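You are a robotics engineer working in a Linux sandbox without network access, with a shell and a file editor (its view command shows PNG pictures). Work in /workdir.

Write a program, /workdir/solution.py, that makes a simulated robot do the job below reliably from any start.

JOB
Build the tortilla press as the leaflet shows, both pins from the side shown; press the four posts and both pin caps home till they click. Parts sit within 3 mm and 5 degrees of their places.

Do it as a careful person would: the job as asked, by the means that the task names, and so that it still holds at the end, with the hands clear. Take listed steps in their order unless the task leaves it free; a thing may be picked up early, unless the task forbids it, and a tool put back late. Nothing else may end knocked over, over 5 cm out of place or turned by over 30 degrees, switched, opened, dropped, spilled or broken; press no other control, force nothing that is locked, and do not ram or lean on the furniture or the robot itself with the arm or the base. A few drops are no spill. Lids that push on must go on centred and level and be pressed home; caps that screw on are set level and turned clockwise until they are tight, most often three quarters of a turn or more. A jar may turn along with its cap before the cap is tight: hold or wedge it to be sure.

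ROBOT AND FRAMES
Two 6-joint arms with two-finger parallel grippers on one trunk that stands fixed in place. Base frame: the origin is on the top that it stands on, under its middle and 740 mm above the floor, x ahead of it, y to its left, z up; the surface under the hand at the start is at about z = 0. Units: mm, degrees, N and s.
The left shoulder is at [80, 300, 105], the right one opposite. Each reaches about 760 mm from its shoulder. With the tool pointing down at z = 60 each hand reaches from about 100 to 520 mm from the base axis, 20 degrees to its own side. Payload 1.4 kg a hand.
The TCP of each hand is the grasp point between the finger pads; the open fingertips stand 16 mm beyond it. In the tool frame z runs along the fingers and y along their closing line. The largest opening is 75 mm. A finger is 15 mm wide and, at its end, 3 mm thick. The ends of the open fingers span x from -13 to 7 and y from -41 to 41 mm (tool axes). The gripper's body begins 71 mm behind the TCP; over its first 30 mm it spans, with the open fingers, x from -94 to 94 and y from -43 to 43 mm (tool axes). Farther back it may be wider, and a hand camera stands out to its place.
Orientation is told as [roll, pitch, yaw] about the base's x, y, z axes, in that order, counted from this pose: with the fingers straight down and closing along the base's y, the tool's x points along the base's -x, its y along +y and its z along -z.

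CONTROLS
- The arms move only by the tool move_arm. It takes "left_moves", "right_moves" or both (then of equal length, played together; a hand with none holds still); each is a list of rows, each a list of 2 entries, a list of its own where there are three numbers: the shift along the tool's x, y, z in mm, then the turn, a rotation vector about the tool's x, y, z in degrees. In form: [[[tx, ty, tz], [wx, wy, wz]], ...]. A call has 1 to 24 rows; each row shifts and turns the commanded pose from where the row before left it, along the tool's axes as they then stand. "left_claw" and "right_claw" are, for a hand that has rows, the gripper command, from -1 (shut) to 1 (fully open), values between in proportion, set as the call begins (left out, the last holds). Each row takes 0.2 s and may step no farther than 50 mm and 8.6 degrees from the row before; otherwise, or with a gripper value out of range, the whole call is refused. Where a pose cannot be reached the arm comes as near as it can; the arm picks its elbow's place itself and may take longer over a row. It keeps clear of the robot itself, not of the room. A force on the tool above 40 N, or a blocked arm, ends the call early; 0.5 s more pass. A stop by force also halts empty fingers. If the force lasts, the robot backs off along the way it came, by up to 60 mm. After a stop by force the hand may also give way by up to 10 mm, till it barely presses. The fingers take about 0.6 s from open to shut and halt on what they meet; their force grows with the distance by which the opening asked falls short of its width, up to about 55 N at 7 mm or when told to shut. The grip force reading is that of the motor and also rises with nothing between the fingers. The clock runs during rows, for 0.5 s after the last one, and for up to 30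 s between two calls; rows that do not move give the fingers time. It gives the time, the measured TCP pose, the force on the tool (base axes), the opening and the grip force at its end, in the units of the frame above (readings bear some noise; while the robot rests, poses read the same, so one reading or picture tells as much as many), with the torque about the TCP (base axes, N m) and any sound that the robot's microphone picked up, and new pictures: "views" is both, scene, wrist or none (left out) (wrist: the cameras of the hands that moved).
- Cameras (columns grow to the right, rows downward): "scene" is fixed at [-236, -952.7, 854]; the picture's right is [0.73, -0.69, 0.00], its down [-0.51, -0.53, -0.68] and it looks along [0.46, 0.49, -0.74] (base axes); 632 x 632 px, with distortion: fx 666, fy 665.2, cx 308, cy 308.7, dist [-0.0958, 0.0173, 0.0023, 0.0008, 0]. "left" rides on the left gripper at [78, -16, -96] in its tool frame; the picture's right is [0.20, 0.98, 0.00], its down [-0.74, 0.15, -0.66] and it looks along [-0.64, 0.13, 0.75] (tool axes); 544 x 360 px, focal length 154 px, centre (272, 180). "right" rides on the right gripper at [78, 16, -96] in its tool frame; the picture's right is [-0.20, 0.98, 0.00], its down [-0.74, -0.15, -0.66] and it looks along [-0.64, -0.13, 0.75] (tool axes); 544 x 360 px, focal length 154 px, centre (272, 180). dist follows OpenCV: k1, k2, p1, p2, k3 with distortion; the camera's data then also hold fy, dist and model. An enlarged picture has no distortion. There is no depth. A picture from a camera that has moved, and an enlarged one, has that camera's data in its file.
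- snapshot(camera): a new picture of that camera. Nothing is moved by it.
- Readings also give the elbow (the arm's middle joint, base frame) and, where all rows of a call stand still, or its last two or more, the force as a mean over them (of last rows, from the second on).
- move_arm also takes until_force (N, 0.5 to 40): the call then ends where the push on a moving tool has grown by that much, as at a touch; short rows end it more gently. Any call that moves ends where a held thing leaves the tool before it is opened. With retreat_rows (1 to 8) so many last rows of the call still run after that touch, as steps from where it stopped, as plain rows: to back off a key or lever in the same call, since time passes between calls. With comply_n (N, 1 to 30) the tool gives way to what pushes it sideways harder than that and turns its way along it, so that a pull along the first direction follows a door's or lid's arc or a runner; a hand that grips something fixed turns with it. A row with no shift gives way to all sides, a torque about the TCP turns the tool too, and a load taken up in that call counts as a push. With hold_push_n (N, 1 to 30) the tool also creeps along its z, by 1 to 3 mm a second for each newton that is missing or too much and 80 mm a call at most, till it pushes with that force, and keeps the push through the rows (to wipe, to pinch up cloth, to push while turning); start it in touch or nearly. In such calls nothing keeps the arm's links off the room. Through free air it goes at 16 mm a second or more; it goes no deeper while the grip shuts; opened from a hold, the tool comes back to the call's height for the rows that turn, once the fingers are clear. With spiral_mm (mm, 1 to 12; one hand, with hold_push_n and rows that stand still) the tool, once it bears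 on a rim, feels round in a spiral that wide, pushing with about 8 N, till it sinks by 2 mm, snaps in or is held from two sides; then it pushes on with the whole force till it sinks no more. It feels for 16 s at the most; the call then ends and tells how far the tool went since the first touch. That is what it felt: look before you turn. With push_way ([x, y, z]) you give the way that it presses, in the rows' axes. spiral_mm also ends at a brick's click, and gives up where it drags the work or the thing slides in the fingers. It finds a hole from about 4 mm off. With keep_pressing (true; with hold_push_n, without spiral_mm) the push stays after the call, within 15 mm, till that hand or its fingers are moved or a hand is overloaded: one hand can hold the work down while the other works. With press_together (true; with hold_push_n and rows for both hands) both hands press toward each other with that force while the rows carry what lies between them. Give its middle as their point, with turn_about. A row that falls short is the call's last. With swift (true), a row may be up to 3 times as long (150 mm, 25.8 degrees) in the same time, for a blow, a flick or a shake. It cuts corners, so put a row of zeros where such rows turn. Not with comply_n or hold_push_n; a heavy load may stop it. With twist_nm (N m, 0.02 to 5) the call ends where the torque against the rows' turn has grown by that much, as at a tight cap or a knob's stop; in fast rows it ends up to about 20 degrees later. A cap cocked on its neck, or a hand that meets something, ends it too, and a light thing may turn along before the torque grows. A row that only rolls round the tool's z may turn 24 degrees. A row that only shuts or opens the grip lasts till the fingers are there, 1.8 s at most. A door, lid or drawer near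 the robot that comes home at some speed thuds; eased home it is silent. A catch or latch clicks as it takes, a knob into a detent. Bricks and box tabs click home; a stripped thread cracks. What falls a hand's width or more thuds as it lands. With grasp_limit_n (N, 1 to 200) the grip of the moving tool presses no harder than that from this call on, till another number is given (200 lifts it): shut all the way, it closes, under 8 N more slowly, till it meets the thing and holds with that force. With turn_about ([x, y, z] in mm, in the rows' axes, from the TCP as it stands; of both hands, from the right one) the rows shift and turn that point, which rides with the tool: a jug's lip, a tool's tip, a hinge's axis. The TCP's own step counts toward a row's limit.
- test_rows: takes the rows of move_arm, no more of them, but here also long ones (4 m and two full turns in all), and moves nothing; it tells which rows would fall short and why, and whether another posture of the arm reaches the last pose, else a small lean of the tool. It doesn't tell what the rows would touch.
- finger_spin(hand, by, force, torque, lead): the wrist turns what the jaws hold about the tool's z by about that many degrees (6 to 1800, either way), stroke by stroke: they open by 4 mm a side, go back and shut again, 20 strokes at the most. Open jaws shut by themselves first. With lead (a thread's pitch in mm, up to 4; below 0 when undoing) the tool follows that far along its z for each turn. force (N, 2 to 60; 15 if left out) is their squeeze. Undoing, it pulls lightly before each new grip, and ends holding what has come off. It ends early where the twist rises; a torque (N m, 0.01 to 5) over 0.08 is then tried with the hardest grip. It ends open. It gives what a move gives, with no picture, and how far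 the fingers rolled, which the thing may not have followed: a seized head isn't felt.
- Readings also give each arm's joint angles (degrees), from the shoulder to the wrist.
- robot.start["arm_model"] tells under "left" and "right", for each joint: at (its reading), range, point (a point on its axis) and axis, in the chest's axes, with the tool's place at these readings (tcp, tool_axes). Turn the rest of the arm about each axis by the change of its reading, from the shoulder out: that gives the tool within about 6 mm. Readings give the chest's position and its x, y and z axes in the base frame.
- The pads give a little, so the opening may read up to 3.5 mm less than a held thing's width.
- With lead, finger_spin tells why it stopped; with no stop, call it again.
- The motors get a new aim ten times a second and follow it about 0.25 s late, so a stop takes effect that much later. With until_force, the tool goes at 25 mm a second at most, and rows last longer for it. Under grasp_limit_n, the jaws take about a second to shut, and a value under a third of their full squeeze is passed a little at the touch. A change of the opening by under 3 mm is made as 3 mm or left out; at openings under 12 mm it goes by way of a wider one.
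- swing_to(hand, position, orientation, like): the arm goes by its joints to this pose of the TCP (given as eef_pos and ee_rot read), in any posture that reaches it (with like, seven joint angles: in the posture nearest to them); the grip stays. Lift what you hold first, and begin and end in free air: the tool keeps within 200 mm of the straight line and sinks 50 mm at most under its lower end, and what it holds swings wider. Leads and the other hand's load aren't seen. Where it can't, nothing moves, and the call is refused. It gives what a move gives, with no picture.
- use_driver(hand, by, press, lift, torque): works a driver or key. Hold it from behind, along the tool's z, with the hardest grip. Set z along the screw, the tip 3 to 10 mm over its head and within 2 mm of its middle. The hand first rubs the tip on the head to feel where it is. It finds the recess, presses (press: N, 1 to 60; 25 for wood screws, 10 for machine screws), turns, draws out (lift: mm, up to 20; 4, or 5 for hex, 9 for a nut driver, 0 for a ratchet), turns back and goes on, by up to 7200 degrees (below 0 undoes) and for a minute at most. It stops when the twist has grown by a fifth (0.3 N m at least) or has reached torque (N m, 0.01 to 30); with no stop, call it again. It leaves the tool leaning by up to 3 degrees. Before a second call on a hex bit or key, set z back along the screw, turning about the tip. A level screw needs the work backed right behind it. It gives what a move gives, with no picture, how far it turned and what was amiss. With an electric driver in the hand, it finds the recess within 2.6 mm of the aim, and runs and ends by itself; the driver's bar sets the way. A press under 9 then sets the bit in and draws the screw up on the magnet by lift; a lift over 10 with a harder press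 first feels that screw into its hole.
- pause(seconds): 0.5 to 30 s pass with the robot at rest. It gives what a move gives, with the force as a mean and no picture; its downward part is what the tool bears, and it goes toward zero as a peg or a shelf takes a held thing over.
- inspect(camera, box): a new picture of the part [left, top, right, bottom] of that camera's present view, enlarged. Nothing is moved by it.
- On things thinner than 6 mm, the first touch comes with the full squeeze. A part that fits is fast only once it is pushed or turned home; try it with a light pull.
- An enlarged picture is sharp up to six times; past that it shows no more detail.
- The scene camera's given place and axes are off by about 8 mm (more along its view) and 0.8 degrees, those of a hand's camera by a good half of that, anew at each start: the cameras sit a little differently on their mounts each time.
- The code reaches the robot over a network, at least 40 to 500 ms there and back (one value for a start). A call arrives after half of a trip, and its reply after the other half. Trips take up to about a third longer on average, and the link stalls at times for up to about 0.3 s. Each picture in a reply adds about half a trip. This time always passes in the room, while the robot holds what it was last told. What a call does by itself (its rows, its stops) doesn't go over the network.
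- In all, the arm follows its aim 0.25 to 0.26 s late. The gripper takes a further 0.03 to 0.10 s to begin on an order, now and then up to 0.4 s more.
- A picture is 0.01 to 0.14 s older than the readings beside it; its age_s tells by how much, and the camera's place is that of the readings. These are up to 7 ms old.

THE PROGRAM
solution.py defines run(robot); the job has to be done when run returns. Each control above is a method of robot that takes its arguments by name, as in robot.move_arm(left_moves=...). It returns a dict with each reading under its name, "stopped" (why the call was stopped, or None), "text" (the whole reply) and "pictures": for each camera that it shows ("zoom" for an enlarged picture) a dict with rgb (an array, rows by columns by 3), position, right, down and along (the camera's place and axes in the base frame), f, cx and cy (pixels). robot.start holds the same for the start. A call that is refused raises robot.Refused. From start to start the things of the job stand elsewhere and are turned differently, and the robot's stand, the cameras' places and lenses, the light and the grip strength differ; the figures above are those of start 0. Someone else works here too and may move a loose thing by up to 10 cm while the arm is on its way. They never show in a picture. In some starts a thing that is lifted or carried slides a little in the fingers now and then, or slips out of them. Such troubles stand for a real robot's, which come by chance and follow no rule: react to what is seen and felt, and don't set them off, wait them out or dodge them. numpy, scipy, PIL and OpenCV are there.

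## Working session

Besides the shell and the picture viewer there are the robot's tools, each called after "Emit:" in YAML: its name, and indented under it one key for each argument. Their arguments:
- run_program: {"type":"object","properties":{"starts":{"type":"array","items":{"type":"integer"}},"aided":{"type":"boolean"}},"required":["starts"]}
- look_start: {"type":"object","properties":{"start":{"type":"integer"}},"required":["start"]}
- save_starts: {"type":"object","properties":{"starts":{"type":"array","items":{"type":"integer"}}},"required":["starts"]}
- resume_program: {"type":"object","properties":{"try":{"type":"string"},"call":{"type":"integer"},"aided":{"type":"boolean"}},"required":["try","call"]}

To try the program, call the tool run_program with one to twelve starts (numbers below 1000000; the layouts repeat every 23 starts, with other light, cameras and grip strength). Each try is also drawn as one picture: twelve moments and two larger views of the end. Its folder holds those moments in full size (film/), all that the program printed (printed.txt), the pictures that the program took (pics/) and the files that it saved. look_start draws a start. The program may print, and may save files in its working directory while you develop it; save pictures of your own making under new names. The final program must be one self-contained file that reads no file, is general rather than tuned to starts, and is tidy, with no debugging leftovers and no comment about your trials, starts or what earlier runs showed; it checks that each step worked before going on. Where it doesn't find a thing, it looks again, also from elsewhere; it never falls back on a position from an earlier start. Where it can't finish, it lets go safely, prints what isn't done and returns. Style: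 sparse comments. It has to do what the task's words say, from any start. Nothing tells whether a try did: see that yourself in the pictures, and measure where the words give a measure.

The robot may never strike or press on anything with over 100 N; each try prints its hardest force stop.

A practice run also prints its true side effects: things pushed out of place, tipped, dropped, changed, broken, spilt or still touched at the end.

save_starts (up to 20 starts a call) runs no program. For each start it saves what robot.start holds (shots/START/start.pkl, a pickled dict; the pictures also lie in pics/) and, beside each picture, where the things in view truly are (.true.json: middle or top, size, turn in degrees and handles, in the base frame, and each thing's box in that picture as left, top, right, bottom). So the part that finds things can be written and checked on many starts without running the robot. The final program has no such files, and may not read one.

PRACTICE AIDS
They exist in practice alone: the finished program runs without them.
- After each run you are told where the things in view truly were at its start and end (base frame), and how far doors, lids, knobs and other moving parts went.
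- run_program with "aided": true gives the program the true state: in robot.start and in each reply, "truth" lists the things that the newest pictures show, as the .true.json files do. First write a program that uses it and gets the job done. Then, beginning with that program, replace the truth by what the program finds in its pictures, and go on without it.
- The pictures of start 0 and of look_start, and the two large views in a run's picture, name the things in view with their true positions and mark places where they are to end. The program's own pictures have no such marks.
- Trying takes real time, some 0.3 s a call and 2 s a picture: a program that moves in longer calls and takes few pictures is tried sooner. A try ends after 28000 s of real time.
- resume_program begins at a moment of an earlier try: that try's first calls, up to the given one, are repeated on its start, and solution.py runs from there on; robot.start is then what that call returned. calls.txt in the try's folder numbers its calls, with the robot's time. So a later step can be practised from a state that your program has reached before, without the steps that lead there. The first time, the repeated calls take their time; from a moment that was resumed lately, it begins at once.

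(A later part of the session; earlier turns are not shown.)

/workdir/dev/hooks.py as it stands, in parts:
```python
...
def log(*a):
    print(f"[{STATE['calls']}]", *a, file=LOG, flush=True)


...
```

Emit:
run_program:
  starts: [190,191,192,193,194,195,196,197,198,199,200,201]

```text
start 190: the program ran to its end; ended at 794 s after 662 calls; force stops 0; side effects: none; picture: runs/056_start190/film.png
truly, at the start (base frame, mm): press base middle [358.0, -328.0, 14.0], turned -92.0 degrees; press lid middle [189.0, -80.0, 21.0], turned -98.0 degrees; press lever middle [417.0, -81.0, 25.0], turned -7.0 degrees; hinge pin middle [221.0, -656.0, 22.0], turned 2.0 degrees; hinge pin middle [276.0, -654.0, 22.0], turned 2.0 degrees; short post middle [390.0, -463.0, 8.0], turned -38.0 degrees; short post middle [57.0, -504.0, 8.0], turned -103.0 degrees; tall post middle [452.0, -659.0, 8.0], turned -51.0 degrees; tall post middle [382.0, -532.0, 8.0], turned -151.0 degrees; pin cap middle [328.0, -613.0, 17.0], turned -178.0 degrees; pin cap middle [330.0, -673.0, 17.0], turned -178.0 degrees; gift crate middle [347.0, 265.0, 20.0], turned -90.0 degrees; pin board middle [276.0, -650.0, 11.0], turned -88.0 degrees; cactus jelly jar middle [320.0, 95.0, 41.0], turned -90.0 degrees; post rack middle [255.0, -495.0, 10.0], turned -90.0 degrees; cactus jelly jar middle [210.0, 95.0, 41.0], turned -90.0 degrees
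truly, at the end (base frame, mm): press base middle [358.0, -328.0, 14.0], turned -93.0 degrees; press lid middle [371.0, -330.0, 48.0], turned -93.0 degrees; press lever middle [369.0, -329.0, 94.0], turned -93.0 degrees; hinge pin middle [255.0, -325.0, 81.0], turned -3.0 degrees; hinge pin middle [458.0, -336.0, 56.0], turned -2.0 degrees; short post middle [459.0, -310.0, 42.0], turned 88.0 degrees; short post middle [457.0, -357.0, 42.0], turned 87.0 degrees; tall post middle [253.0, -347.0, 54.0], turned 87.0 degrees; tall post middle [256.0, -300.0, 54.0], turned 87.0 degrees; pin cap middle [460.0, -293.0, 56.0], turned 178.0 degrees; pin cap middle [257.0, -282.0, 81.0], turned 177.0 degrees; gift crate middle [347.0, 265.0, 20.0], turned -90.0 degrees; post rack middle [255.0, -495.0, 10.0], turned -90.0 degrees; pin board middle [277.0, -650.0, 11.0], turned -87.0 degrees; cactus jelly jar middle [320.0, 95.0, 41.0], turned -90.0 degrees
The press is built.

start 191: the program ran to its end; ended at 1130 s after 660 calls; force stops 0; side effects: none; picture: runs/056_start191/film.png
truly, at the start (base frame, mm): press base middle [357.0, 23.0, 14.0], turned -88.0 degrees; press lid middle [306.0, 275.0, 21.0], turned 21.0 degrees; press lever middle [460.0, 287.0, 25.0], turned -4.0 degrees; hinge pin middle [230.0, -301.0, 22.0], turned -6.0 degrees; hinge pin middle [284.0, -306.0, 22.0], turned -6.0 degrees; short post middle [123.0, -159.0, 8.0], turned 92.0 degrees; short post middle [433.0, -241.0, 8.0], turned 130.0 degrees; tall post middle [91.0, -58.0, 8.0], turned -74.0 degrees; tall post middle [153.0, 35.0, 8.0], turned -58.0 degrees; pin cap middle [341.0, -272.0, 17.0], turned 175.0 degrees; pin cap middle [335.0, -332.0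, 17.0], turned 175.0 degrees; pin board middle [284.0, -302.0, 11.0], turned -96.0 degrees; cactus jelly jar middle [320.0, 445.0, 41.0], turned -90.0 degrees; post rack middle [255.0, -145.0, 10.0], turned -90.0 degrees; gift crate middle [347.0, 615.0, 20.0], turned -90.0 degrees; tortilla press leaflet middle [612.0, -12.0, 133.0], turned -91.0 degrees
truly, at the end (base frame, mm): press base middle [356.0, 23.0, 14.0], turned -88.0 degrees; press lid middle [368.0, 23.0, 48.0], turned -88.0 degrees; press lever middle [366.0, 23.0, 94.0], turned -88.0 degrees; hinge pin middle [252.0, 17.0, 81.0], turned 2.0 degrees; hinge pin middle [456.0, 24.0, 56.0], turned -178.0 degrees; short post middle [456.0, 3.0, 42.0], turned 92.0 degrees; short post middle [455.0, 50.0, 42.0], turned -88.0 degrees; tall post middle [253.0, -5.0, 54.0], turned 92.0 degrees; tall post middle [251.0, 43.0, 54.0], turned 92.0 degrees; pin cap middle [455.0, 67.0, 56.0], turned -178.0 degrees; pin cap middle [251.0, 60.0, 81.0], turned -178.0 degrees; cactus jelly jar middle [210.0, 445.0, 41.0], turned -90.0 degrees; cactus jelly jar middle [320.0, 445.0, 41.0], turned -90.0 degrees; gift crate middle [347.0, 615.0, 20.0], turned -90.0 degrees; pin board middle [284.0, -302.0, 11.0], turned -96.0 degrees
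The press is built.

start 192: the program ran to its end; ended at 878 s after 639 calls; force stops 0; side effects: none; picture: runs/056_start192/film.png
truly, at the start (base frame, mm): press base middle [318.0, -221.0, 14.0], turned -93.0 degrees; press lid middle [226.0, 31.0, 21.0], turned -76.0 degrees; press lever middle [418.0, 27.0, 25.0], turned 3.0 degrees; hinge pin middle [231.0, -549.0, 22.0], turned 0.0 degrees; hinge pin middle [286.0, -549.0, 22.0], turned 0.0 degrees; short post middle [92.0, -468.0, 8.0], turned 106.0 degrees; short post middle [472.0, -502.0, 8.0], turned 35.0 degrees; tall post middle [416.0, -374.0, 8.0], turned -152.0 degrees; tall post middle [153.0, -425.0, 8.0], turned -97.0 degrees; pin cap middle [338.0, -510.0, 17.0], turned -180.0 degrees; pin cap middle [338.0, -570.0, 17.0], turned -180.0 degrees; cactus jelly jar middle [320.0, 195.0, 41.0], turned -90.0 degrees; gift crate middle [347.0, 365.0, 20.0], turned -90.0 degrees; cactus jelly jar middle [210.0, 195.0, 41.0], turned -90.0 degrees; pin board middle [285.0, -545.0, 11.0], turned -90.0 degrees; post rack middle [241.0, -385.0, 10.0], turned -92.0 degrees
truly, at the end (base frame, mm): press base middle [318.0, -220.0, 14.0], turned -93.0 degrees; press lid middle [330.0, -221.0, 48.0], turned -93.0 degrees; press lever middle [328.0, -220.0, 94.0], turned -93.0 degrees; hinge pin middle [214.0, -217.0, 81.0], turned -3.0 degrees; hinge pin middle [418.0, -228.0, 56.0], turned -3.0 degrees; short post middle [419.0, -202.0, 42.0], turned 87.0 degrees; short post middle [416.0, -250.0, 42.0], turned 87.0 degrees; tall post middle [215.0, -191.0, 54.0], turned -93.0 degrees; tall post middle [213.0, -238.0, 54.0], turned -93.0 degrees; pin cap middle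 [420.0, -185.0, 56.0], turned 177.0 degrees; pin cap middle [217.0, -174.0, 81.0], turned 177.0 degrees; post rack middle [241.0, -385.0, 10.0], turned -92.0 degrees; pin board middle [286.0, -545.0, 11.0], turned -90.0 degrees
Trouble: the short post is not seen where it was expected.
The press is built.

start 193: the program ran to its end; ended at 781 s after 602 calls; force stops 0; side effects: none; picture: runs/056_start193/film.png
truly, at the start (base frame, mm): press base middle [343.0, -10.0, 14.0], turned -89.0 degrees; press lid middle [265.0, 243.0, 21.0], turned 6.0 degrees; press lever middle [436.0, 264.0, 25.0], turned 5.0 degrees; hinge pin middle [156.0, -362.0, 22.0], turned -4.0 degrees; hinge pin middle [211.0, -365.0, 22.0], turned -4.0 degrees; short post middle [446.0, -213.0, 8.0], turned -118.0 degrees; short post middle [122.0, -121.0, 8.0], turned 44.0 degrees; tall post middle [154.0, 17.0, 8.0], turned 124.0 degrees; tall post middle [410.0, -145.0, 42.0], turned 145.0 degrees; pin cap middle [266.0, -330.0, 17.0], turned 176.0 degrees; pin cap middle [262.0, -390.0, 17.0], turned 176.0 degrees; cactus jelly jar middle [320.0, 395.0, 41.0], turned -90.0 degrees; post rack middle [255.0, -195.0, 10.0], turned -90.0 degrees; cactus jelly jar middle [210.0, 395.0, 41.0], turned -90.0 degrees; pin board middle [211.0, -361.0, 11.0], turned -94.0 degrees; gift crate middle [347.0, 565.0, 20.0], turned -90.0 degrees
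truly, at the end (base frame, mm): press base middle [343.0, -10.0, 14.0], turned -90.0 degrees; press lid middle [356.0, -9.0, 48.0], turned -90.0 degrees; press lever middle [354.0, -10.0, 94.0], turned -90.0 degrees; hinge pin middle [239.0, -13.0, 81.0], turned -179.0 degrees; hinge pin middle [443.0, -12.0, 56.0], turned 0.0 degrees; short post middle [443.0, 13.0, 42.0], turned 90.0 degrees; short post middle [443.0, -34.0, 42.0], turned 90.0 degrees; tall post middle [239.0, -34.0, 54.0], turned -89.0 degrees; tall post middle [239.0, 13.0, 54.0], turned -90.0 degrees; pin cap middle [443.0, 31.0, 56.0], turned -180.0 degrees; pin cap middle [238.0, 30.0, 81.0], turned -179.0 degrees; pin board middle [213.0, -361.0, 11.0], turned -93.0 degrees; gift crate middle [347.0, 565.0, 20.0], turned -90.0 degrees; cactus jelly jar middle [210.0, 395.0, 41.0], turned -90.0 degrees; cactus jelly jar middle [320.0, 395.0, 41.0], turned -90.0 degrees; post rack middle [255.0, -195.0, 10.0], turned -90.0 degrees
The press is built.

start 194: the program ran to its end; ended at 946 s after 763 calls; force stops 0; side effects: none; picture: runs/056_start194/film.png
truly, at the start (base frame, mm): press base middle [340.0, 70.0, 14.0], turned -90.0 degrees; press lid middle [256.0, 321.0, 21.0], turned -169.0 degrees; press lever middle [474.0, 344.0, 25.0], turned -1.0 degrees; hinge pin middle [245.0, -260.0, 22.0], turned 1.0 degrees; hinge pin middle [300.0, -259.0, 22.0], turned 1.0 degrees; short post middle [406.0, 209.0, 8.0], turned 151.0 degrees; short post middle [145.0, -96.0, 8.0], turned 77.0 degrees; tall post middle [53.0, -113.0, 8.0], turned -40.0 degrees; tall post middle [426.0, -90.0, 8.0], turned -1.0 degrees; pin cap middle [352.0, -220.0, 17.0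], turned -179.0 degrees; pin cap middle [353.0, -280.0, 17.0], turned -179.0 degrees; pin board middle [299.0, -255.0, 11.0], turned -89.0 degrees; cactus jelly jar middle [320.0, 495.0, 41.0], turned -90.0 degrees; tortilla press leaflet middle [605.0, 139.0, 133.0], turned -90.0 degrees; post rack middle [255.0, -95.0, 10.0], turned -90.0 degrees; cactus jelly jar middle [210.0, 495.0, 41.0], turned -90.0 degrees
truly, at the end (base frame, mm): press base middle [339.0, 70.0, 14.0], turned -90.0 degrees; press lid middle [352.0, 69.0, 48.0], turned -90.0 degrees; press lever middle [350.0, 70.0, 94.0], turned -91.0 degrees; hinge pin middle [235.0, 68.0, 81.0], turned -1.0 degrees; hinge pin middle [439.0, 67.0, 56.0], turned 179.0 degrees; short post middle [439.0, 92.0, 42.0], turned 89.0 degrees; short post middle [439.0, 45.0, 42.0], turned -90.0 degrees; tall post middle [235.0, 47.0, 54.0], turned 90.0 degrees; tall post middle [235.0, 94.0, 54.0], turned -90.0 degrees; pin cap middle [439.0, 110.0, 56.0], turned 179.0 degrees; pin cap middle [236.0, 111.0, 81.0], turned 179.0 degrees; cactus jelly jar middle [210.0, 495.0, 41.0], turned -90.0 degrees; cactus jelly jar middle [320.0, 495.0, 41.0], turned -90.0 degrees; gift crate middle [347.0, 665.0, 20.0], turned -90.0 degrees
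Trouble: the short post is not seen where it was expected.
Trouble: the left hand finds no free way.
The press is built.

start 195: the program ran to its end; ended at 771 s after 585 calls; force stops 0; side effects: none; picture: runs/056_start195/film.png
truly, at the start (base frame, mm): press base middle [340.0, 70.0, 14.0], turned -90.0 degrees; press lid middle [340.0, 326.0, 21.0], turned 3.0 degrees; press lever middle [460.0, 320.0, 25.0], turned 0.0 degrees; hinge pin middle [203.0, -237.0, 22.0], turned 0.0 degrees; hinge pin middle [258.0, -238.0, 22.0], turned 0.0 degrees; short post middle [204.0, 227.0, 8.0], turned 165.0 degrees; short post middle [145.0, 151.0, 8.0], turned 138.0 degrees; tall post middle [391.0, -98.0, 8.0], turned -81.0 degrees; tall post middle [415.0, -209.0, 8.0], turned -104.0 degrees; pin cap middle [311.0, -199.0, 17.0], turned 180.0 degrees; pin cap middle [310.0, -259.0, 17.0], turned 180.0 degrees; pin board middle [257.0, -234.0, 11.0], turned -90.0 degrees; cactus jelly jar middle [320.0, 495.0, 41.0], turned -90.0 degrees; post rack middle [255.0, -95.0, 10.0], turned -90.0 degrees; cactus jelly jar middle [210.0, 495.0, 41.0], turned -90.0 degrees; tortilla press leaflet middle [597.0, 43.0, 133.0], turned -91.0 degrees
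truly, at the end (base frame, mm): press base middle [340.0, 71.0, 14.0], turned -90.0 degrees; press lid middle [353.0, 71.0, 48.0], turned -90.0 degrees; press lever middle [351.0, 71.0, 94.0], turned -90.0 degrees; hinge pin middle [237.0, 70.0, 81.0], turned 0.0 degrees; hinge pin middle [441.0, 68.0, 56.0], turned 180.0 degrees; short post middle [440.0, 94.0, 42.0], turned 90.0 degrees; short post middle [440.0, 46.0, 42.0], turned -90.0 degrees; tall post middle [236.0, 95.0, 54.0], turned -91.0 degrees; tall post middle [236.0, 48.0, 54.0], turned -90.0 degrees; pin cap middle [441.0, 112.0, 56.0], turned 180.0 degrees; pin cap middle [237.0, 113.0, 81.0], turned -180.0 degrees; cactus jelly jar middle [210.0, 495.0, 41.0], turned -90.0 degrees; cactus jelly jar middle [320.0, 495.0, 41.0], turned -90.0 degrees; gift crate middle [347.0, 665.0, 20.0], turned -90.0 degrees; pin board middle [257.0, -234.0, 11.0], turned -90.0 degrees; post rack middle [255.0, -95.0, 10.0], turned -90.0 degrees
The press is built.

start 196: the program ran to its end; ended at 819 s after 650 calls; force stops 0; side effects: none; picture: runs/056_start196/film.png
truly, at the start (base frame, mm): press base middle [340.0, -330.0, 14.0], turned -90.0 degrees; press lid middle [219.0, -107.0, 21.0], turned -110.0 degrees; press lever middle [485.0, 0.0, 25.0], turned -23.0 degrees; hinge pin middle [323.0, -671.0, 22.0], turned 3.0 degrees; hinge pin middle [378.0, -668.0, 22.0], turned 3.0 degrees; short post middle [398.0, -541.0, 8.0], turned 22.0 degrees; short post middle [372.0, -467.0, 8.0], turned -83.0 degrees; tall post middle [119.0, -603.0, 8.0], turned 111.0 degrees; tall post middle [130.0, -427.0, 8.0], turned 103.0 degrees; pin cap middle [428.0, -627.0,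 17.0], turned -177.0 degrees; pin cap middle [431.0, -687.0, 17.0], turned -177.0 degrees; gift crate middle [347.0, 265.0, 20.0], turned -90.0 degrees; cactus jelly jar middle [320.0, 95.0, 41.0], turned -90.0 degrees; post rack middle [255.0, -495.0, 10.0], turned -90.0 degrees; cactus jelly jar middle [210.0, 95.0, 41.0], turned -90.0 degrees; pin board middle [377.0, -664.0, 11.0], turned -87.0 degrees
truly, at the end (base frame, mm): press base middle [332.0, -294.0, 14.0], turned -77.0 degrees; press lid middle [344.0, -291.0, 48.0], turned -77.0 degrees; press lever middle [342.0, -291.0, 94.0], turned -77.0 degrees; hinge pin middle [231.0, -319.0, 81.0], turned 13.0 degrees; hinge pin middle [430.0, -273.0, 56.0], turned 12.0 degrees; short post middle [434.0, -295.0, 42.0], turned -77.0 degrees; short post middle [424.0, -248.0, 42.0], turned -77.0 degrees; tall post middle [236.0, -340.0, 54.0], turned 103.0 degrees; tall post middle [225.0, -294.0, 54.0], turned 103.0 degrees; pin cap middle [421.0, -231.0, 56.0], turned -168.0 degrees; pin cap middle [221.0, -277.0, 81.0], turned 13.0 degrees; post rack middle [255.0, -495.0, 10.0], turned -90.0 degrees; gift crate middle [347.0, 265.0, 20.0], turned -90.0 degrees; pin board middle [376.0, -664.0, 11.0], turned -87.0 degrees; cactus jelly jar middle [210.0, 95.0, 41.0], turned -90.0 degrees; cactus jelly jar middle [320.0, 95.0, 41.0], turned -90.0 degrees
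Trouble: the right hand was stopped on its way.
The press is built.

start 197: the program ran to its end; ended at 991 s after 630 calls; force stops 0; side effects: none; picture: runs/056_start197/film.png
truly, at the start (base frame, mm): press base middle [340.0, 70.0, 14.0], turned -90.0 degrees; press lid middle [290.0, 314.0, 21.0], turned -2.0 degrees; press lever middle [425.0, 349.0, 25.0], turned 2.0 degrees; hinge pin middle [186.0, -273.0, 22.0], turned 5.0 degrees; hinge pin middle [240.0, -268.0, 22.0], turned 5.0 degrees; short post middle [155.0, 196.0, 8.0], turned -51.0 degrees; short post middle [126.0, -93.0, 8.0], turned 45.0 degrees; tall post middle [469.0, -247.0, 8.0], turned -49.0 degrees; tall post middle [139.0, 40.0, 8.0], turned -137.0 degrees; pin cap middle [290.0, -225.0, 17.0], turned -175.0 degrees; pin cap middle [295.0, -285.0, 17.0], turned -175.0 degrees; pin board middle [240.0, -265.0, 11.0], turned -85.0 degrees; cactus jelly jar middle [320.0, 495.0, 41.0], turned -90.0 degrees; post rack middle [255.0, -95.0, 10.0], turned -90.0 degrees; tortilla press leaflet middle [595.0, 33.0, 133.0], turned -89.0 degrees; gift crate middle [347.0, 665.0, 20.0], turned -90.0 degrees
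truly, at the end (base frame, mm): press base middle [339.0, 71.0, 14.0], turned -90.0 degrees; press lid middle [351.0, 70.0, 48.0], turned -89.0 degrees; press lever middle [349.0, 70.0, 95.0], turned -90.0 degrees; hinge pin middle [235.0, 69.0, 81.0], turned 0.0 degrees; hinge pin middle [439.0, 68.0, 56.0], turned -180.0 degrees; short post middle [439.0, 94.0, 42.0], turned 90.0 degrees; short post middle [439.0, 47.0, 42.0], turned -90.0 degrees; tall post middle [235.0, 47.0, 54.0], turned -90.0 degrees; tall post middle [235.0, 95.0, 54.0], turned 89.0 degrees; pin cap middle [439.0, 112.0, 56.0], turned -180.0 degrees; pin cap middle [235.0, 112.0, 81.0], turned 180.0 degrees; cactus jelly jar middle [210.0, 495.0, 41.0], turned -90.0 degrees; cactus jelly jar middle [320.0, 495.0, 41.0], turned -90.0 degrees; gift crate middle [347.0, 665.0, 20.0], turned -90.0 degrees; pin board middle [240.0, -264.0, 11.0], turned -85.0 degrees
The press is built.

start 198: the program ran to its end; ended at 905 s after 679 calls; force stops 0; side effects: none; picture: runs/056_start198/film.png
truly, at the start (base frame, mm): press base middle [297.0, -17.0, 14.0], turned -89.0 degrees; press lid middle [242.0, 235.0, 21.0], turned -91.0 degrees; press lever middle [502.0, 240.0, 25.0], turned 25.0 degrees; hinge pin middle [199.0, -368.0, 22.0], turned 2.0 degrees; hinge pin middle [254.0, -365.0, 22.0], turned 2.0 degrees; short post middle [148.0, -226.0, 8.0], turned 109.0 degrees; short post middle [227.0, -257.0, 8.0], turned -60.0 degrees; tall post middle [425.0, -280.0, 8.0], turned 59.0 degrees; tall post middle [79.0, -86.0, 8.0], turned -148.0 degrees; pin cap middle [305.0, -324.0, 17.0], turned -178.0 degrees; pin cap middle [308.0, -384.0, 17.0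], turned -178.0 degrees; cactus jelly jar middle [320.0, 395.0, 41.0], turned -90.0 degrees; pin board middle [254.0, -361.0, 11.0], turned -88.0 degrees; post rack middle [258.0, -190.0, 10.0], turned -90.0 degrees; cactus jelly jar middle [210.0, 395.0, 41.0], turned -90.0 degrees; tortilla press leaflet middle [596.0, -124.0, 133.0], turned -90.0 degrees
truly, at the end (base frame, mm): press base middle [297.0, -17.0, 14.0], turned -89.0 degrees; press lid middle [309.0, -18.0, 48.0], turned -89.0 degrees; press lever middle [307.0, -17.0, 94.0], turned -89.0 degrees; hinge pin middle [193.0, -22.0, 81.0], turned -178.0 degrees; hinge pin middle [397.0, -17.0, 56.0], turned -178.0 degrees; short post middle [397.0, -39.0, 42.0], turned -88.0 degrees; short post middle [396.0, 8.0, 42.0], turned -89.0 degrees; tall post middle [193.0, -43.0, 54.0], turned -89.0 degrees; tall post middle [192.0, 4.0, 54.0], turned -89.0 degrees; pin cap middle [396.0, 26.0, 56.0], turned -178.0 degrees; pin cap middle [191.0, 21.0, 81.0], turned -178.0 degrees; gift crate middle [347.0, 565.0, 20.0], turned -90.0 degrees; pin board middle [254.0, -361.0, 11.0], turned -87.0 degrees; cactus jelly jar middle [210.0, 395.0, 41.0], turned -90.0 degrees; cactus jelly jar middle [320.0, 395.0, 41.0], turned -90.0 degrees; post rack middle [258.0, -189.0, 10.0], turned -90.0 degrees
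The press is built.

start 199: the program ran to its end; ended at 966 s after 666 calls; force stops 0; side effects: none; picture: runs/056_start199/film.png
truly, at the start (base frame, mm): press base middle [340.0, -130.0, 14.0], turned -90.0 degrees; press lid middle [239.0, 98.0, 21.0], turned -39.0 degrees; press lever middle [426.0, 146.0, 25.0], turned 3.0 degrees; hinge pin middle [201.0, -456.0, 22.0], turned 7.0 degrees; hinge pin middle [256.0, -449.0, 22.0], turned 7.0 degrees; short post middle [441.0, -419.0, 8.0], turned 141.0 degrees; short post middle [142.0, -71.0, 8.0], turned 160.0 degrees; tall post middle [347.0, -296.0, 8.0], turned 78.0 degrees; tall post middle [437.0, -273.0, 8.0], turned 48.0 degrees; pin cap middle [303.0, -404.0, 17.0], turned -172.0 degrees; pin cap middle [311.0, -463.0, 17.0], turned -172.0 degrees; cactus jelly jar middle [320.0, 295.0, 41.0], turned -90.0 degrees; pin board middle [255.0, -445.0, 11.0], turned -82.0 degrees; cactus jelly jar middle [210.0, 295.0, 41.0], turned -90.0 degrees; gift crate middle [347.0, 465.0, 20.0], turned -90.0 degrees; post rack middle [255.0, -295.0, 10.0], turned -90.0 degrees
truly, at the end (base frame, mm): press base middle [340.0, -130.0, 14.0], turned -90.0 degrees; press lid middle [353.0, -130.0, 48.0], turned -90.0 degrees; press lever middle [351.0, -130.0, 94.0], turned -90.0 degrees; hinge pin middle [237.0, -133.0, 81.0], turned 0.0 degrees; hinge pin middle [440.0, -132.0, 56.0], turned 0.0 degrees; short post middle [440.0, -154.0, 42.0], turned 90.0 degrees; short post middle [440.0, -106.0, 42.0], turned -90.0 degrees; tall post middle [236.0, -107.0, 54.0], turned -90.0 degrees; tall post middle [236.0, -154.0, 54.0], turned -90.0 degrees; pin cap middle [439.0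, -89.0, 56.0], turned -180.0 degrees; pin cap middle [236.0, -89.0, 81.0], turned -180.0 degrees; pin board middle [255.0, -445.0, 11.0], turned -83.0 degrees; gift crate middle [347.0, 465.0, 20.0], turned -90.0 degrees; post rack middle [255.0, -295.0, 10.0], turned -90.0 degrees; cactus jelly jar middle [210.0, 295.0, 41.0], turned -90.0 degrees; cactus jelly jar middle [326.0, 291.0, 41.0], turned -88.0 degrees
The press is built.

start 200: the program ran to its end; ended at 1115 s after 673 calls; force stops 0; side effects: none; picture: runs/056_start200/film.png
truly, at the start (base frame, mm): press base middle [356.0, 81.0, 14.0], turned -88.0 degrees; press lid middle [271.0, 330.0, 21.0], turned 98.0 degrees; press lever middle [427.0, 331.0, 25.0], turned -4.0 degrees; hinge pin middle [246.0, -254.0, 22.0], turned 1.0 degrees; hinge pin middle [301.0, -253.0, 22.0], turned 1.0 degrees; short post middle [150.0, 102.0, 8.0], turned -82.0 degrees; short post middle [93.0, 37.0, 8.0], turned 96.0 degrees; tall post middle [432.0, -87.0, 8.0], turned -40.0 degrees; tall post middle [354.0, -104.0, 8.0], turned -93.0 degrees; pin cap middle [353.0, -213.0, 17.0], turned -179.0 degrees; pin cap middle [354.0, -273.0, 17.0], turned -179.0 degrees; pin board middle [300.0, -249.0, 11.0], turned -89.0 degrees; cactus jelly jar middle [320.0, 495.0, 41.0], turned -90.0 degrees; post rack middle [255.0, -95.0, 10.0], turned -90.0 degrees; cactus jelly jar middle [210.0, 495.0, 41.0], turned -90.0 degrees; tortilla press leaflet middle [609.0, 39.0, 133.0], turned -89.0 degrees
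truly, at the end (base frame, mm): press base middle [356.0, 80.0, 14.0], turned -88.0 degrees; press lid middle [368.0, 81.0, 48.0], turned -89.0 degrees; press lever middle [366.0, 81.0, 94.0], turned -88.0 degrees; hinge pin middle [252.0, 75.0, 81.0], turned 2.0 degrees; hinge pin middle [456.0, 81.0, 56.0], turned -178.0 degrees; short post middle [455.0, 107.0, 42.0], turned 92.0 degrees; short post middle [457.0, 59.0, 42.0], turned 92.0 degrees; tall post middle [251.0, 101.0, 54.0], turned 92.0 degrees; tall post middle [253.0, 53.0, 54.0], turned 92.0 degrees; pin cap middle [455.0, 124.0, 56.0], turned -178.0 degrees; pin cap middle [251.0, 118.0, 81.0], turned -178.0 degrees; cactus jelly jar middle [210.0, 495.0, 41.0], turned -90.0 degrees; cactus jelly jar middle [320.0, 495.0, 41.0], turned -90.0 degrees; gift crate middle [347.0, 665.0, 20.0], turned -90.0 degrees; pin board middle [300.0, -249.0, 11.0], turned -89.0 degrees; post rack middle [255.0, -95.0, 10.0], turned -90.0 degrees
Trouble: the lever is not seen where it was expected.
The press is built.

start 201: the program ran to its end; ended at 876 s after 657 calls; force stops 0; side effects: none; picture: runs/056_start201/film.png
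truly, at the start (base frame, mm): press base middle [340.0, 20.0, 14.0], turned -90.0 degrees; press lid middle [233.0, 284.0, 21.0], turned 180.0 degrees; press lever middle [429.0, 313.0, 25.0], turned -22.0 degrees; hinge pin middle [182.0, -296.0, 22.0], turned 5.0 degrees; hinge pin middle [237.0, -291.0, 22.0], turned 5.0 degrees; short post middle [129.0, -12.0, 8.0], turned 64.0 degrees; short post middle [247.0, -385.0, 8.0], turned -179.0 degrees; tall post middle [443.0, -154.0, 8.0], turned 173.0 degrees; tall post middle [346.0, -109.0, 8.0], turned -75.0 degrees; pin cap middle [286.0, -247.0, 17.0], turned -175.0 degrees; pin cap middle [291.0, -307.0, 17.0], turned -175.0 degrees; cactus jelly jar middle [320.0, 445.0, 41.0], turned -90.0 degrees; pin board middle [236.0, -287.0, 11.0], turned -85.0 degrees; post rack middle [255.0, -145.0, 10.0], turned -90.0 degrees; cactus jelly jar middle [210.0, 445.0, 41.0], turned -90.0 degrees; tortilla press leaflet middle [609.0, 40.0, 133.0], turned -89.0 degrees
truly, at the end (base frame, mm): press base middle [340.0, 21.0, 14.0], turned -90.0 degrees; press lid middle [352.0, 21.0, 48.0], turned -90.0 degrees; press lever middle [350.0, 22.0, 94.0], turned -90.0 degrees; hinge pin middle [236.0, 19.0, 81.0], turned 0.0 degrees; hinge pin middle [440.0, 20.0, 56.0], turned 180.0 degrees; short post middle [440.0, 45.0, 42.0], turned -90.0 degrees; short post middle [440.0, -2.0, 42.0], turned 91.0 degrees; tall post middle [236.0, -2.0, 54.0], turned 90.0 degrees; tall post middle [236.0, 45.0, 54.0], turned 90.0 degrees; pin cap middle [440.0, 63.0, 56.0], turned 180.0 degrees; pin cap middle [236.0, 62.0, 81.0], turned -180.0 degrees; cactus jelly jar middle [210.0, 445.0, 41.0], turned -90.0 degrees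; cactus jelly jar middle [320.0, 445.0, 41.0], turned -90.0 degrees; gift crate middle [347.0, 615.0, 20.0], turned -90.0 degrees; pin board middle [236.0, -287.0, 11.0], turned -85.0 degrees; post rack middle [255.0, -145.0, 10.0], turned -90.0 degrees
The press is built.
```

```bash
cd /workdir; grep -E "TROUBLE|checkpoint|  pin \[|  cap \[|span|plan" runs/056_start196/log.txt | cut -c1-170 | tail -70
```

```text
[46] checkpoint fit_post
[46] plan short post 19.7 0.7s | r w24/37 tilt -30>60 to [ 314. -269.   81.] | r w24/37 tilt 0>-0 to [ 445. -310.   70.]
[63] plan short post 7.4 0.0s | r w24/37 tilt 0>-0 to [ 445. -310.   70.]
[85] checkpoint fit_post
[85] plan short post 17.0 0.4s | r w24/37 tilt -38>52 to [ 313. -270.   82.] | r w24/37 tilt 0>-0 to [ 444. -359.   70.]
[102] plan short post 7.4 0.0s | r w24/37 tilt 0>-0 to [ 444. -359.   70.]
[124] checkpoint fit_post
[128] plan tall post 21.7 1.3s | r w32/45 tilt 22>-67 to [ 310. -272.  103.] | r w16/29 tilt -8>-7 to [ 239. -308.   94.]
[145] plan tall post 8.2 0.3s | r w16/29 tilt -7>-7 to [ 239. -308.   94.]
[167] checkpoint fit_post
[168] plan tall post 24.1 1.3s | r w32/45 tilt 0>0 to [ 345. -303.   47.] | r w32/45 tilt 38>-53 to [ 316. -323.  105.] | r w16/29 tilt -7>-7 to [ 239. -356.   94.]
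[181] TROUBLE the right hand was stopped on its way ['attempt:2539', 'g:2740', 'fit_post:2168', 'fetch:2156', 'put_down:2045', 'travel:1205']
[193] checkpoint fit_post
[195] plan tall post 24.1 4.3s | r w32/45 tilt 0>0 to [ 345. -334.   47.] | r w32/45 tilt 38>-53 to [ 316. -323.  105.] | r w16/29 tilt -7>-7 to [ 239. -356.   94.]
[212] plan tall post 17.1 0.4s | r w32/45 tilt 37>-52 to [ 317. -323.  105.] | r w16/29 tilt -8>-7 to [ 239. -356.   94.]
[231] plan tall post 8.1 0.3s | r w16/29 tilt -8>-7 to [ 239. -356.   94.]
[253] checkpoint lay
[253] plan lid 7.1 0.0s | r w30/46 tilt -5>-5 to [ 348. -334.   68.]
[285] checkpoint fit_pin
[285] plan pin 15.5 0.1s | r w18/29 tilt -21>-15 to [ 444. -390.   68.]
[301]   pin [ -2.1 -92.1  39.4] [ -2.  -92.1  40. ] [ 4.  -2.1 -0.4] [ 344.64 -333.9 ]
[305]   pin [ -1.4 -80.3  -3.9] [ -2.3 -80.3  -3.1] [ 5.9 -1.6  1.2] [ 344.8  -333.97]
[308]   pin [  1.1 -80.6   1.1] [  1.3 -80.6  -0.1] [ 2.6 -1.2  0.1] [ 345.01 -333.99]
[311]   pin [  0.7 -65.2  -0.2] [  0.4 -65.2   0.6] [ 3.1 -2.4 -0.8] [ 344.98 -332.35]
[314]   pin [ -0.2 -49.2  -0.3] [ -0.1 -49.2   0.5] [ 0.2 -0.9 -1.6] [ 345.05 -332.1 ]
[317]   pin [ -0.1 -34.7   0. ] [ -0.  -34.7   0.6] [ 4.9 -2.4 -1.1] [ 344.95 -331.69]
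[320]   pin [  0.  -19.6   0. ] [  0.  -19.6   0.4] [ 3.5 -2.1 -0.1] [ 345.09 -331.56]
[322] checkpoint fit_cap
[322] plan cap 12.0 0.7s | l w18/29 tilt -57>-57 to [ 440. -281.   63.]
[322] plan pin 7.7 0.1s | r w0/0 tilt -27>-27 to [ 441. -385.   59.]
[322] plan cap 18.5 0.7s | r w18/29 tilt -30>0 to [ 266. -191.   23.] | l w18/29 tilt -45>-60 to [ 439. -279.   64.]
[342] plan cap 11.1 0.1s | l w18/29 tilt -45>-60 to [ 439. -279.   64.]
[360]   cap [-0.7 31.5 40.5] [ 0.2 -0.1  1.3] [ 0.2 -1.1  0.9] [ 345.68 -332.45]
[372]   cap [ 3.5 15.7  3.2] [-4.2  6.8 -0.3] [-1.7  0.3 -1.6] [ 343.58 -333.74]
[375]   cap [ 2.1 15.2 -0.6] [-3.   6.4  0.3] [-0.3  0.1 -0.7] [ 343.46 -333.21]
[378]   cap [-0.5 16.5 -1.2] [-3.4  7.4  0.5] [-0.5 -0.4 -1.3] [ 343.63 -333.23]
[394]   cap [ 1.8  0.6 -0.2] [-5.3  9.2  0. ] [ 0.3 -0.8 -0.9] [ 340.48 -326.07]
[397]   cap [ 2.   1.9 -0.1] [-5.3  9.1  0.4] [ 0.2 -0.7 -1.2] [ 339.39 -316.95]
[400]   cap [ 1.7  1.2 -0.5] [-4.2  7.5  0.1] [ 1.  -0.4  0.4] [ 336.56 -309.84]
[403]   cap [ 1.6  1.  -0.4] [-3.7  8.4  1.5] [ 0.3 -0.3 -0.2] [ 334.96 -302.65]
[406]   cap [-0.7 11.2  6.7] [-3.1  4.5  0.4] [ 0.   0.4 -0.3] [ 334.91 -302.33]
[409]   cap [-0.8 14.9 -0. ] [0.6 0.4 0.8] [ 0.9  0.  -0.1] [ 334.96 -302.04]
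[420]   span 20.254508218200655
[423] checkpoint review
[434] checkpoint lay
[434] checkpoint lay
[434] plan lever 8.8 0.0s | r w30/46 tilt -25>-25 to [ 335. -301.   91.]
[468] checkpoint fit_pin
[471] plan pin 14.0 0.7s | r w18/29 tilt -30>5 to [ 246. -377.   92.]
[492]   pin [ -0.6 -94.2  35.8] [ -0.9 -94.2  35.2] [ 0.8 -2.5  0.3] [ 336.79 -298.54]
[496]   pin [ -0.1 -81.1  -0.6] [ -0.4 -81.2   0.4] [ 1.2 -1.6 -0.1] [ 336.91 -298.24]
[499]   pin [ -0.1 -66.1  -1.1] [ -0.6 -66.1   1.3] [ 1.8 -2.5 -0.6] [ 337.33 -297.59]
[502]   pin [ -0.2 -49.6  -1.1] [ -0.7 -49.6   1.1] [ 1.3 -3.9  1.2] [ 337.39 -297.39]
[505]   pin [  0.5 -34.8  -0.3] [ -0.2 -34.8   1.3] [ 2.1 -4.3  2.8] [ 337.52 -297.11]
[508]   pin [  0.4 -23.2   0. ] [ -0.2 -23.2   0.3] [ 1.4 -4.5  4.1] [ 337.01 -296.61]
[511]   pin [  0.5 -22.2  -0.2] [ -0.2 -22.2  -1.1] [ 1.  -5.9  6.5] [ 337.17 -296.29]
[515]   pin [  0.4 -20.7  -0.2] [ -0.  -20.7  -1.7] [-0.7 -4.   5.1] [ 337.13 -296.66]
[517] checkpoint fit_cap
[519] plan cap 9.4 0.5s | l w18/29 tilt -45>-45 to [ 224. -268.   89.]
[529] plan pin 7.7 1.4s | r w0/0 tilt -27>-27 to [ 243. -371.   83.]
[564] plan cap 18.1 6.4s | r w18/29 tilt -30>0 to [ 308. -160.   23.] | l w18/29 tilt -40>-42 to [ 222. -268.   91.]
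[596] plan cap 9.7 1.6s | l w18/29 tilt -40>-41 to [ 223. -268.   91.]
[611]   cap [ 4.6 28.2 32.8] [ 1.5 -7.9  2.1] [-0.1 -0.5  0.6] [ 336.98 -296.48]
[623]   cap [ 1.1 13.8  4.4] [-1.3  5.6 -1.6] [ 1.5 -2.3  1.1] [ 337.25 -296.91]
[626]   cap [-0.2 15.3 -0.3] [-1.1  7.3 -1.5] [ 0.5 -2.8  1.6] [ 336.81 -296.89]
[635]   span 26.365623617891814
[638] checkpoint review
[648] checkpoint lay
```

```bash
cd /workdir; grep -E "TROUBLE|checkpoint|plan|examined|survey" runs/056_start199/log.txt | cut -c1-250 | head -60; python3 - <<'EOF'
import re
for s in (194,200,192):
    print(s,[l.strip()[:200] for l in open(f'/workdir/runs/056_start{s}/log.txt') if 'TROUBLE' in l])
EOF
```

```text
[19] examined (1804, 1805) 313s [('base', 342, -138), ('lid', 241, 92), ('rack', 257, -302), ('board', 255, -452), ('leaflet', 583, -170), ('tall post', 348, -304), ('tall post', 439, -282), ('short post', 144, -78), ('short post', 443, -427), ('pin'
[22] survey ['crate', 'lever', 'jar', 'jar'] [ 342. -138.   13.] left
[25] examined (517, 544) 6s []
[30] survey ['crate', 'lever', 'jar', 'jar'] [ 341. -136.   13.] right
[34] examined (470, 544) 6s []
[39] survey ['crate', 'lever', 'jar', 'jar'] [280. 160.   0.] right
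[42] examined (552, 544) 8s [('lever', 426, 141)]
[47] survey ['crate', 'jar', 'jar'] [318. 289.  41.] left
[50] examined (451, 544) 7s []
[55] survey ['crate', 'jar', 'jar'] [ 140. -500.    0.] right
[59] examined (454, 545) 3s []
[64] survey ['crate', 'jar', 'jar'] [ 284. -642.   22.] right
[68] examined (561, 544) 5s []
[73] survey ['crate', 'jar', 'jar'] [ 209. -735.   18.] right
[76] examined (546, 544) 4s []
[81] survey ['crate', 'jar', 'jar'] [ 360. -733.   20.] right
[84] examined (529, 544) 6s []
[89] survey ['crate', 'jar', 'jar'] [ 102. -742.   25.] right
[92] examined (530, 544) 4s []
[97] survey ['crate', 'jar', 'jar'] [ 261. -740.   20.] right
[100] examined (541, 544) 3s []
[105] survey ['crate', 'jar', 'jar'] [ 297. -746.   20.] right
[108] examined (555, 545) 4s []
[113] survey ['crate', 'jar', 'jar'] [ 540. -280.    0.] right
[116] examined (563, 544) 1s []
[118] checkpoint fit_post
[124] plan short post 25.0 6.5s | r w24/37 tilt 0>-0 to [ 341. -155.   47.] | r w24/37 tilt 30>-60 to [ 317. -203.   80.] | r w24/37 tilt 8>8 to [ 440. -112.   70.]
[146] plan short post 18.0 0.2s | r w24/37 tilt 30>-60 to [ 316. -203.   80.] | r w24/37 tilt 8>8 to [ 440. -112.   70.]
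[165] plan short post 8.7 0.0s | r w24/37 tilt 7>8 to [ 440. -112.   70.]
[188] checkpoint fit_post
[188] plan short post 23.9 1.6s | r w24/37 tilt -7>-8 to [341. -87.  47.] | r w24/37 tilt 30>-60 to [ 315. -202.   80.] | r w24/37 tilt -0>0 to [ 440. -158.   70.]
[208] plan short post 16.9 0.1s | r w24/37 tilt 30>-60 to [ 305. -186.   80.] | r w24/37 tilt 0>0 to [ 440. -158.   70.]
[224] plan short post 7.7 0.0s | r w24/37 tilt 0>0 to [ 440. -158.   70.]
[245] checkpoint fit_post
[245] plan tall post 25.5 3.8s | r w32/39 tilt 0>-0 to [ 340. -154.   47.] | r w32/45 tilt 30>-60 to [ 308. -200.  104.] | r w32/45 tilt -8>-8 to [ 236. -116.   94.]
[263] plan tall post 17.0 0.1s | r w32/45 tilt 30>-60 to [ 309. -200.  104.] | r w32/45 tilt -7>-8 to [ 236. -116.   94.]
[281] plan tall post 7.8 0.0s | r w32/45 tilt -8>-8 to [ 236. -116.   94.]
[302] checkpoint fit_post
[302] plan tall post 17.2 0.1s | r w32/45 tilt -30>60 to [ 312. -202.  105.] | r w32/45 tilt -7>-8 to [ 237. -163.   94.]
[323] plan tall post 7.8 0.0s | r w32/45 tilt -8>-8 to [ 237. -163.   94.]
[347] checkpoint lay
[347] plan lid 7.3 0.0s | r w30/46 tilt -10>-10 to [ 344. -137.   68.]
[383] checkpoint fit_pin
[383] plan pin 11.5 0.0s | r w18/29 tilt 25>20 to [ 441. -196.   68.]
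[424] checkpoint fit_cap
[424] plan cap 8.7 0.0s | l w18/29 tilt -40>-40 to [439. -82.  66.]
[424] plan pin 7.4 0.1s | r w0/0 tilt -11>-11 to [ 438. -186.   60.]
[424] plan cap 16.2 0.9s | r w18/29 tilt 0>0 to [258.   5.  24.] | l w18/29 tilt -40>-40 to [439. -81.  67.]
[443] plan cap 9.2 0.1s | l w18/29 tilt -40>-40 to [439. -81.  67.]
[489] checkpoint review
[498] checkpoint lay
[498] checkpoint lay
[498] plan lever 13.4 0.0s | r w30/46 tilt -35>-35 to [ 337. -136.   90.]
[502] plan lever 13.1 0.1s | l w30/46 tilt 20>20 to [ 364. -135.   91.]
[546] checkpoint fit_pin
[547] plan pin 11.5 0.4s | r w18/29 tilt 25>22 to [ 234. -197.   92.]
[584] checkpoint fit_cap
[584] plan cap 8.7 0.0s | l w18/29 tilt -40>-40 to [234. -86.  90.]
[586] plan pin 7.1 0.4s | r w0/0 tilt 10>10 to [ 233. -189.   84.]
[586] plan cap 16.1 0.6s | r w18/29 tilt 0>0 to [256.   4.  24.] | l w18/29 tilt -40>-40 to [234. -86.  90.]
194 ["[144] TROUBLE the short post is not seen where it was expected ['attempt:2539', 'g:2740', 'fit_post:2168', 'fetch:2152', 'pick:2010', 'observe2:2624', 'observe:1072']", "[259] TROUBLE the left hand finds no free way ['attempt:2539', 'g:2740', 'fit_post:2168', 'fetch:2152', 'pick:2007', 'travel:1203']"]
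200 ["[505] TROUBLE the lever is not seen where it was expected ['attempt:2539', 'g:2740', 'lay:2306', 'roll_in:2248', 'look:2231', 'look_at_press:2208', 'observe2:2624', 'observe:1072']"]
192 ["[67] TROUBLE the short post is not seen where it was expected ['attempt:2539', 'g:2740', 'fit_post:2168', 'fetch:2152', 'pick:2010', 'observe2:2624', 'observe:1072']"]
```

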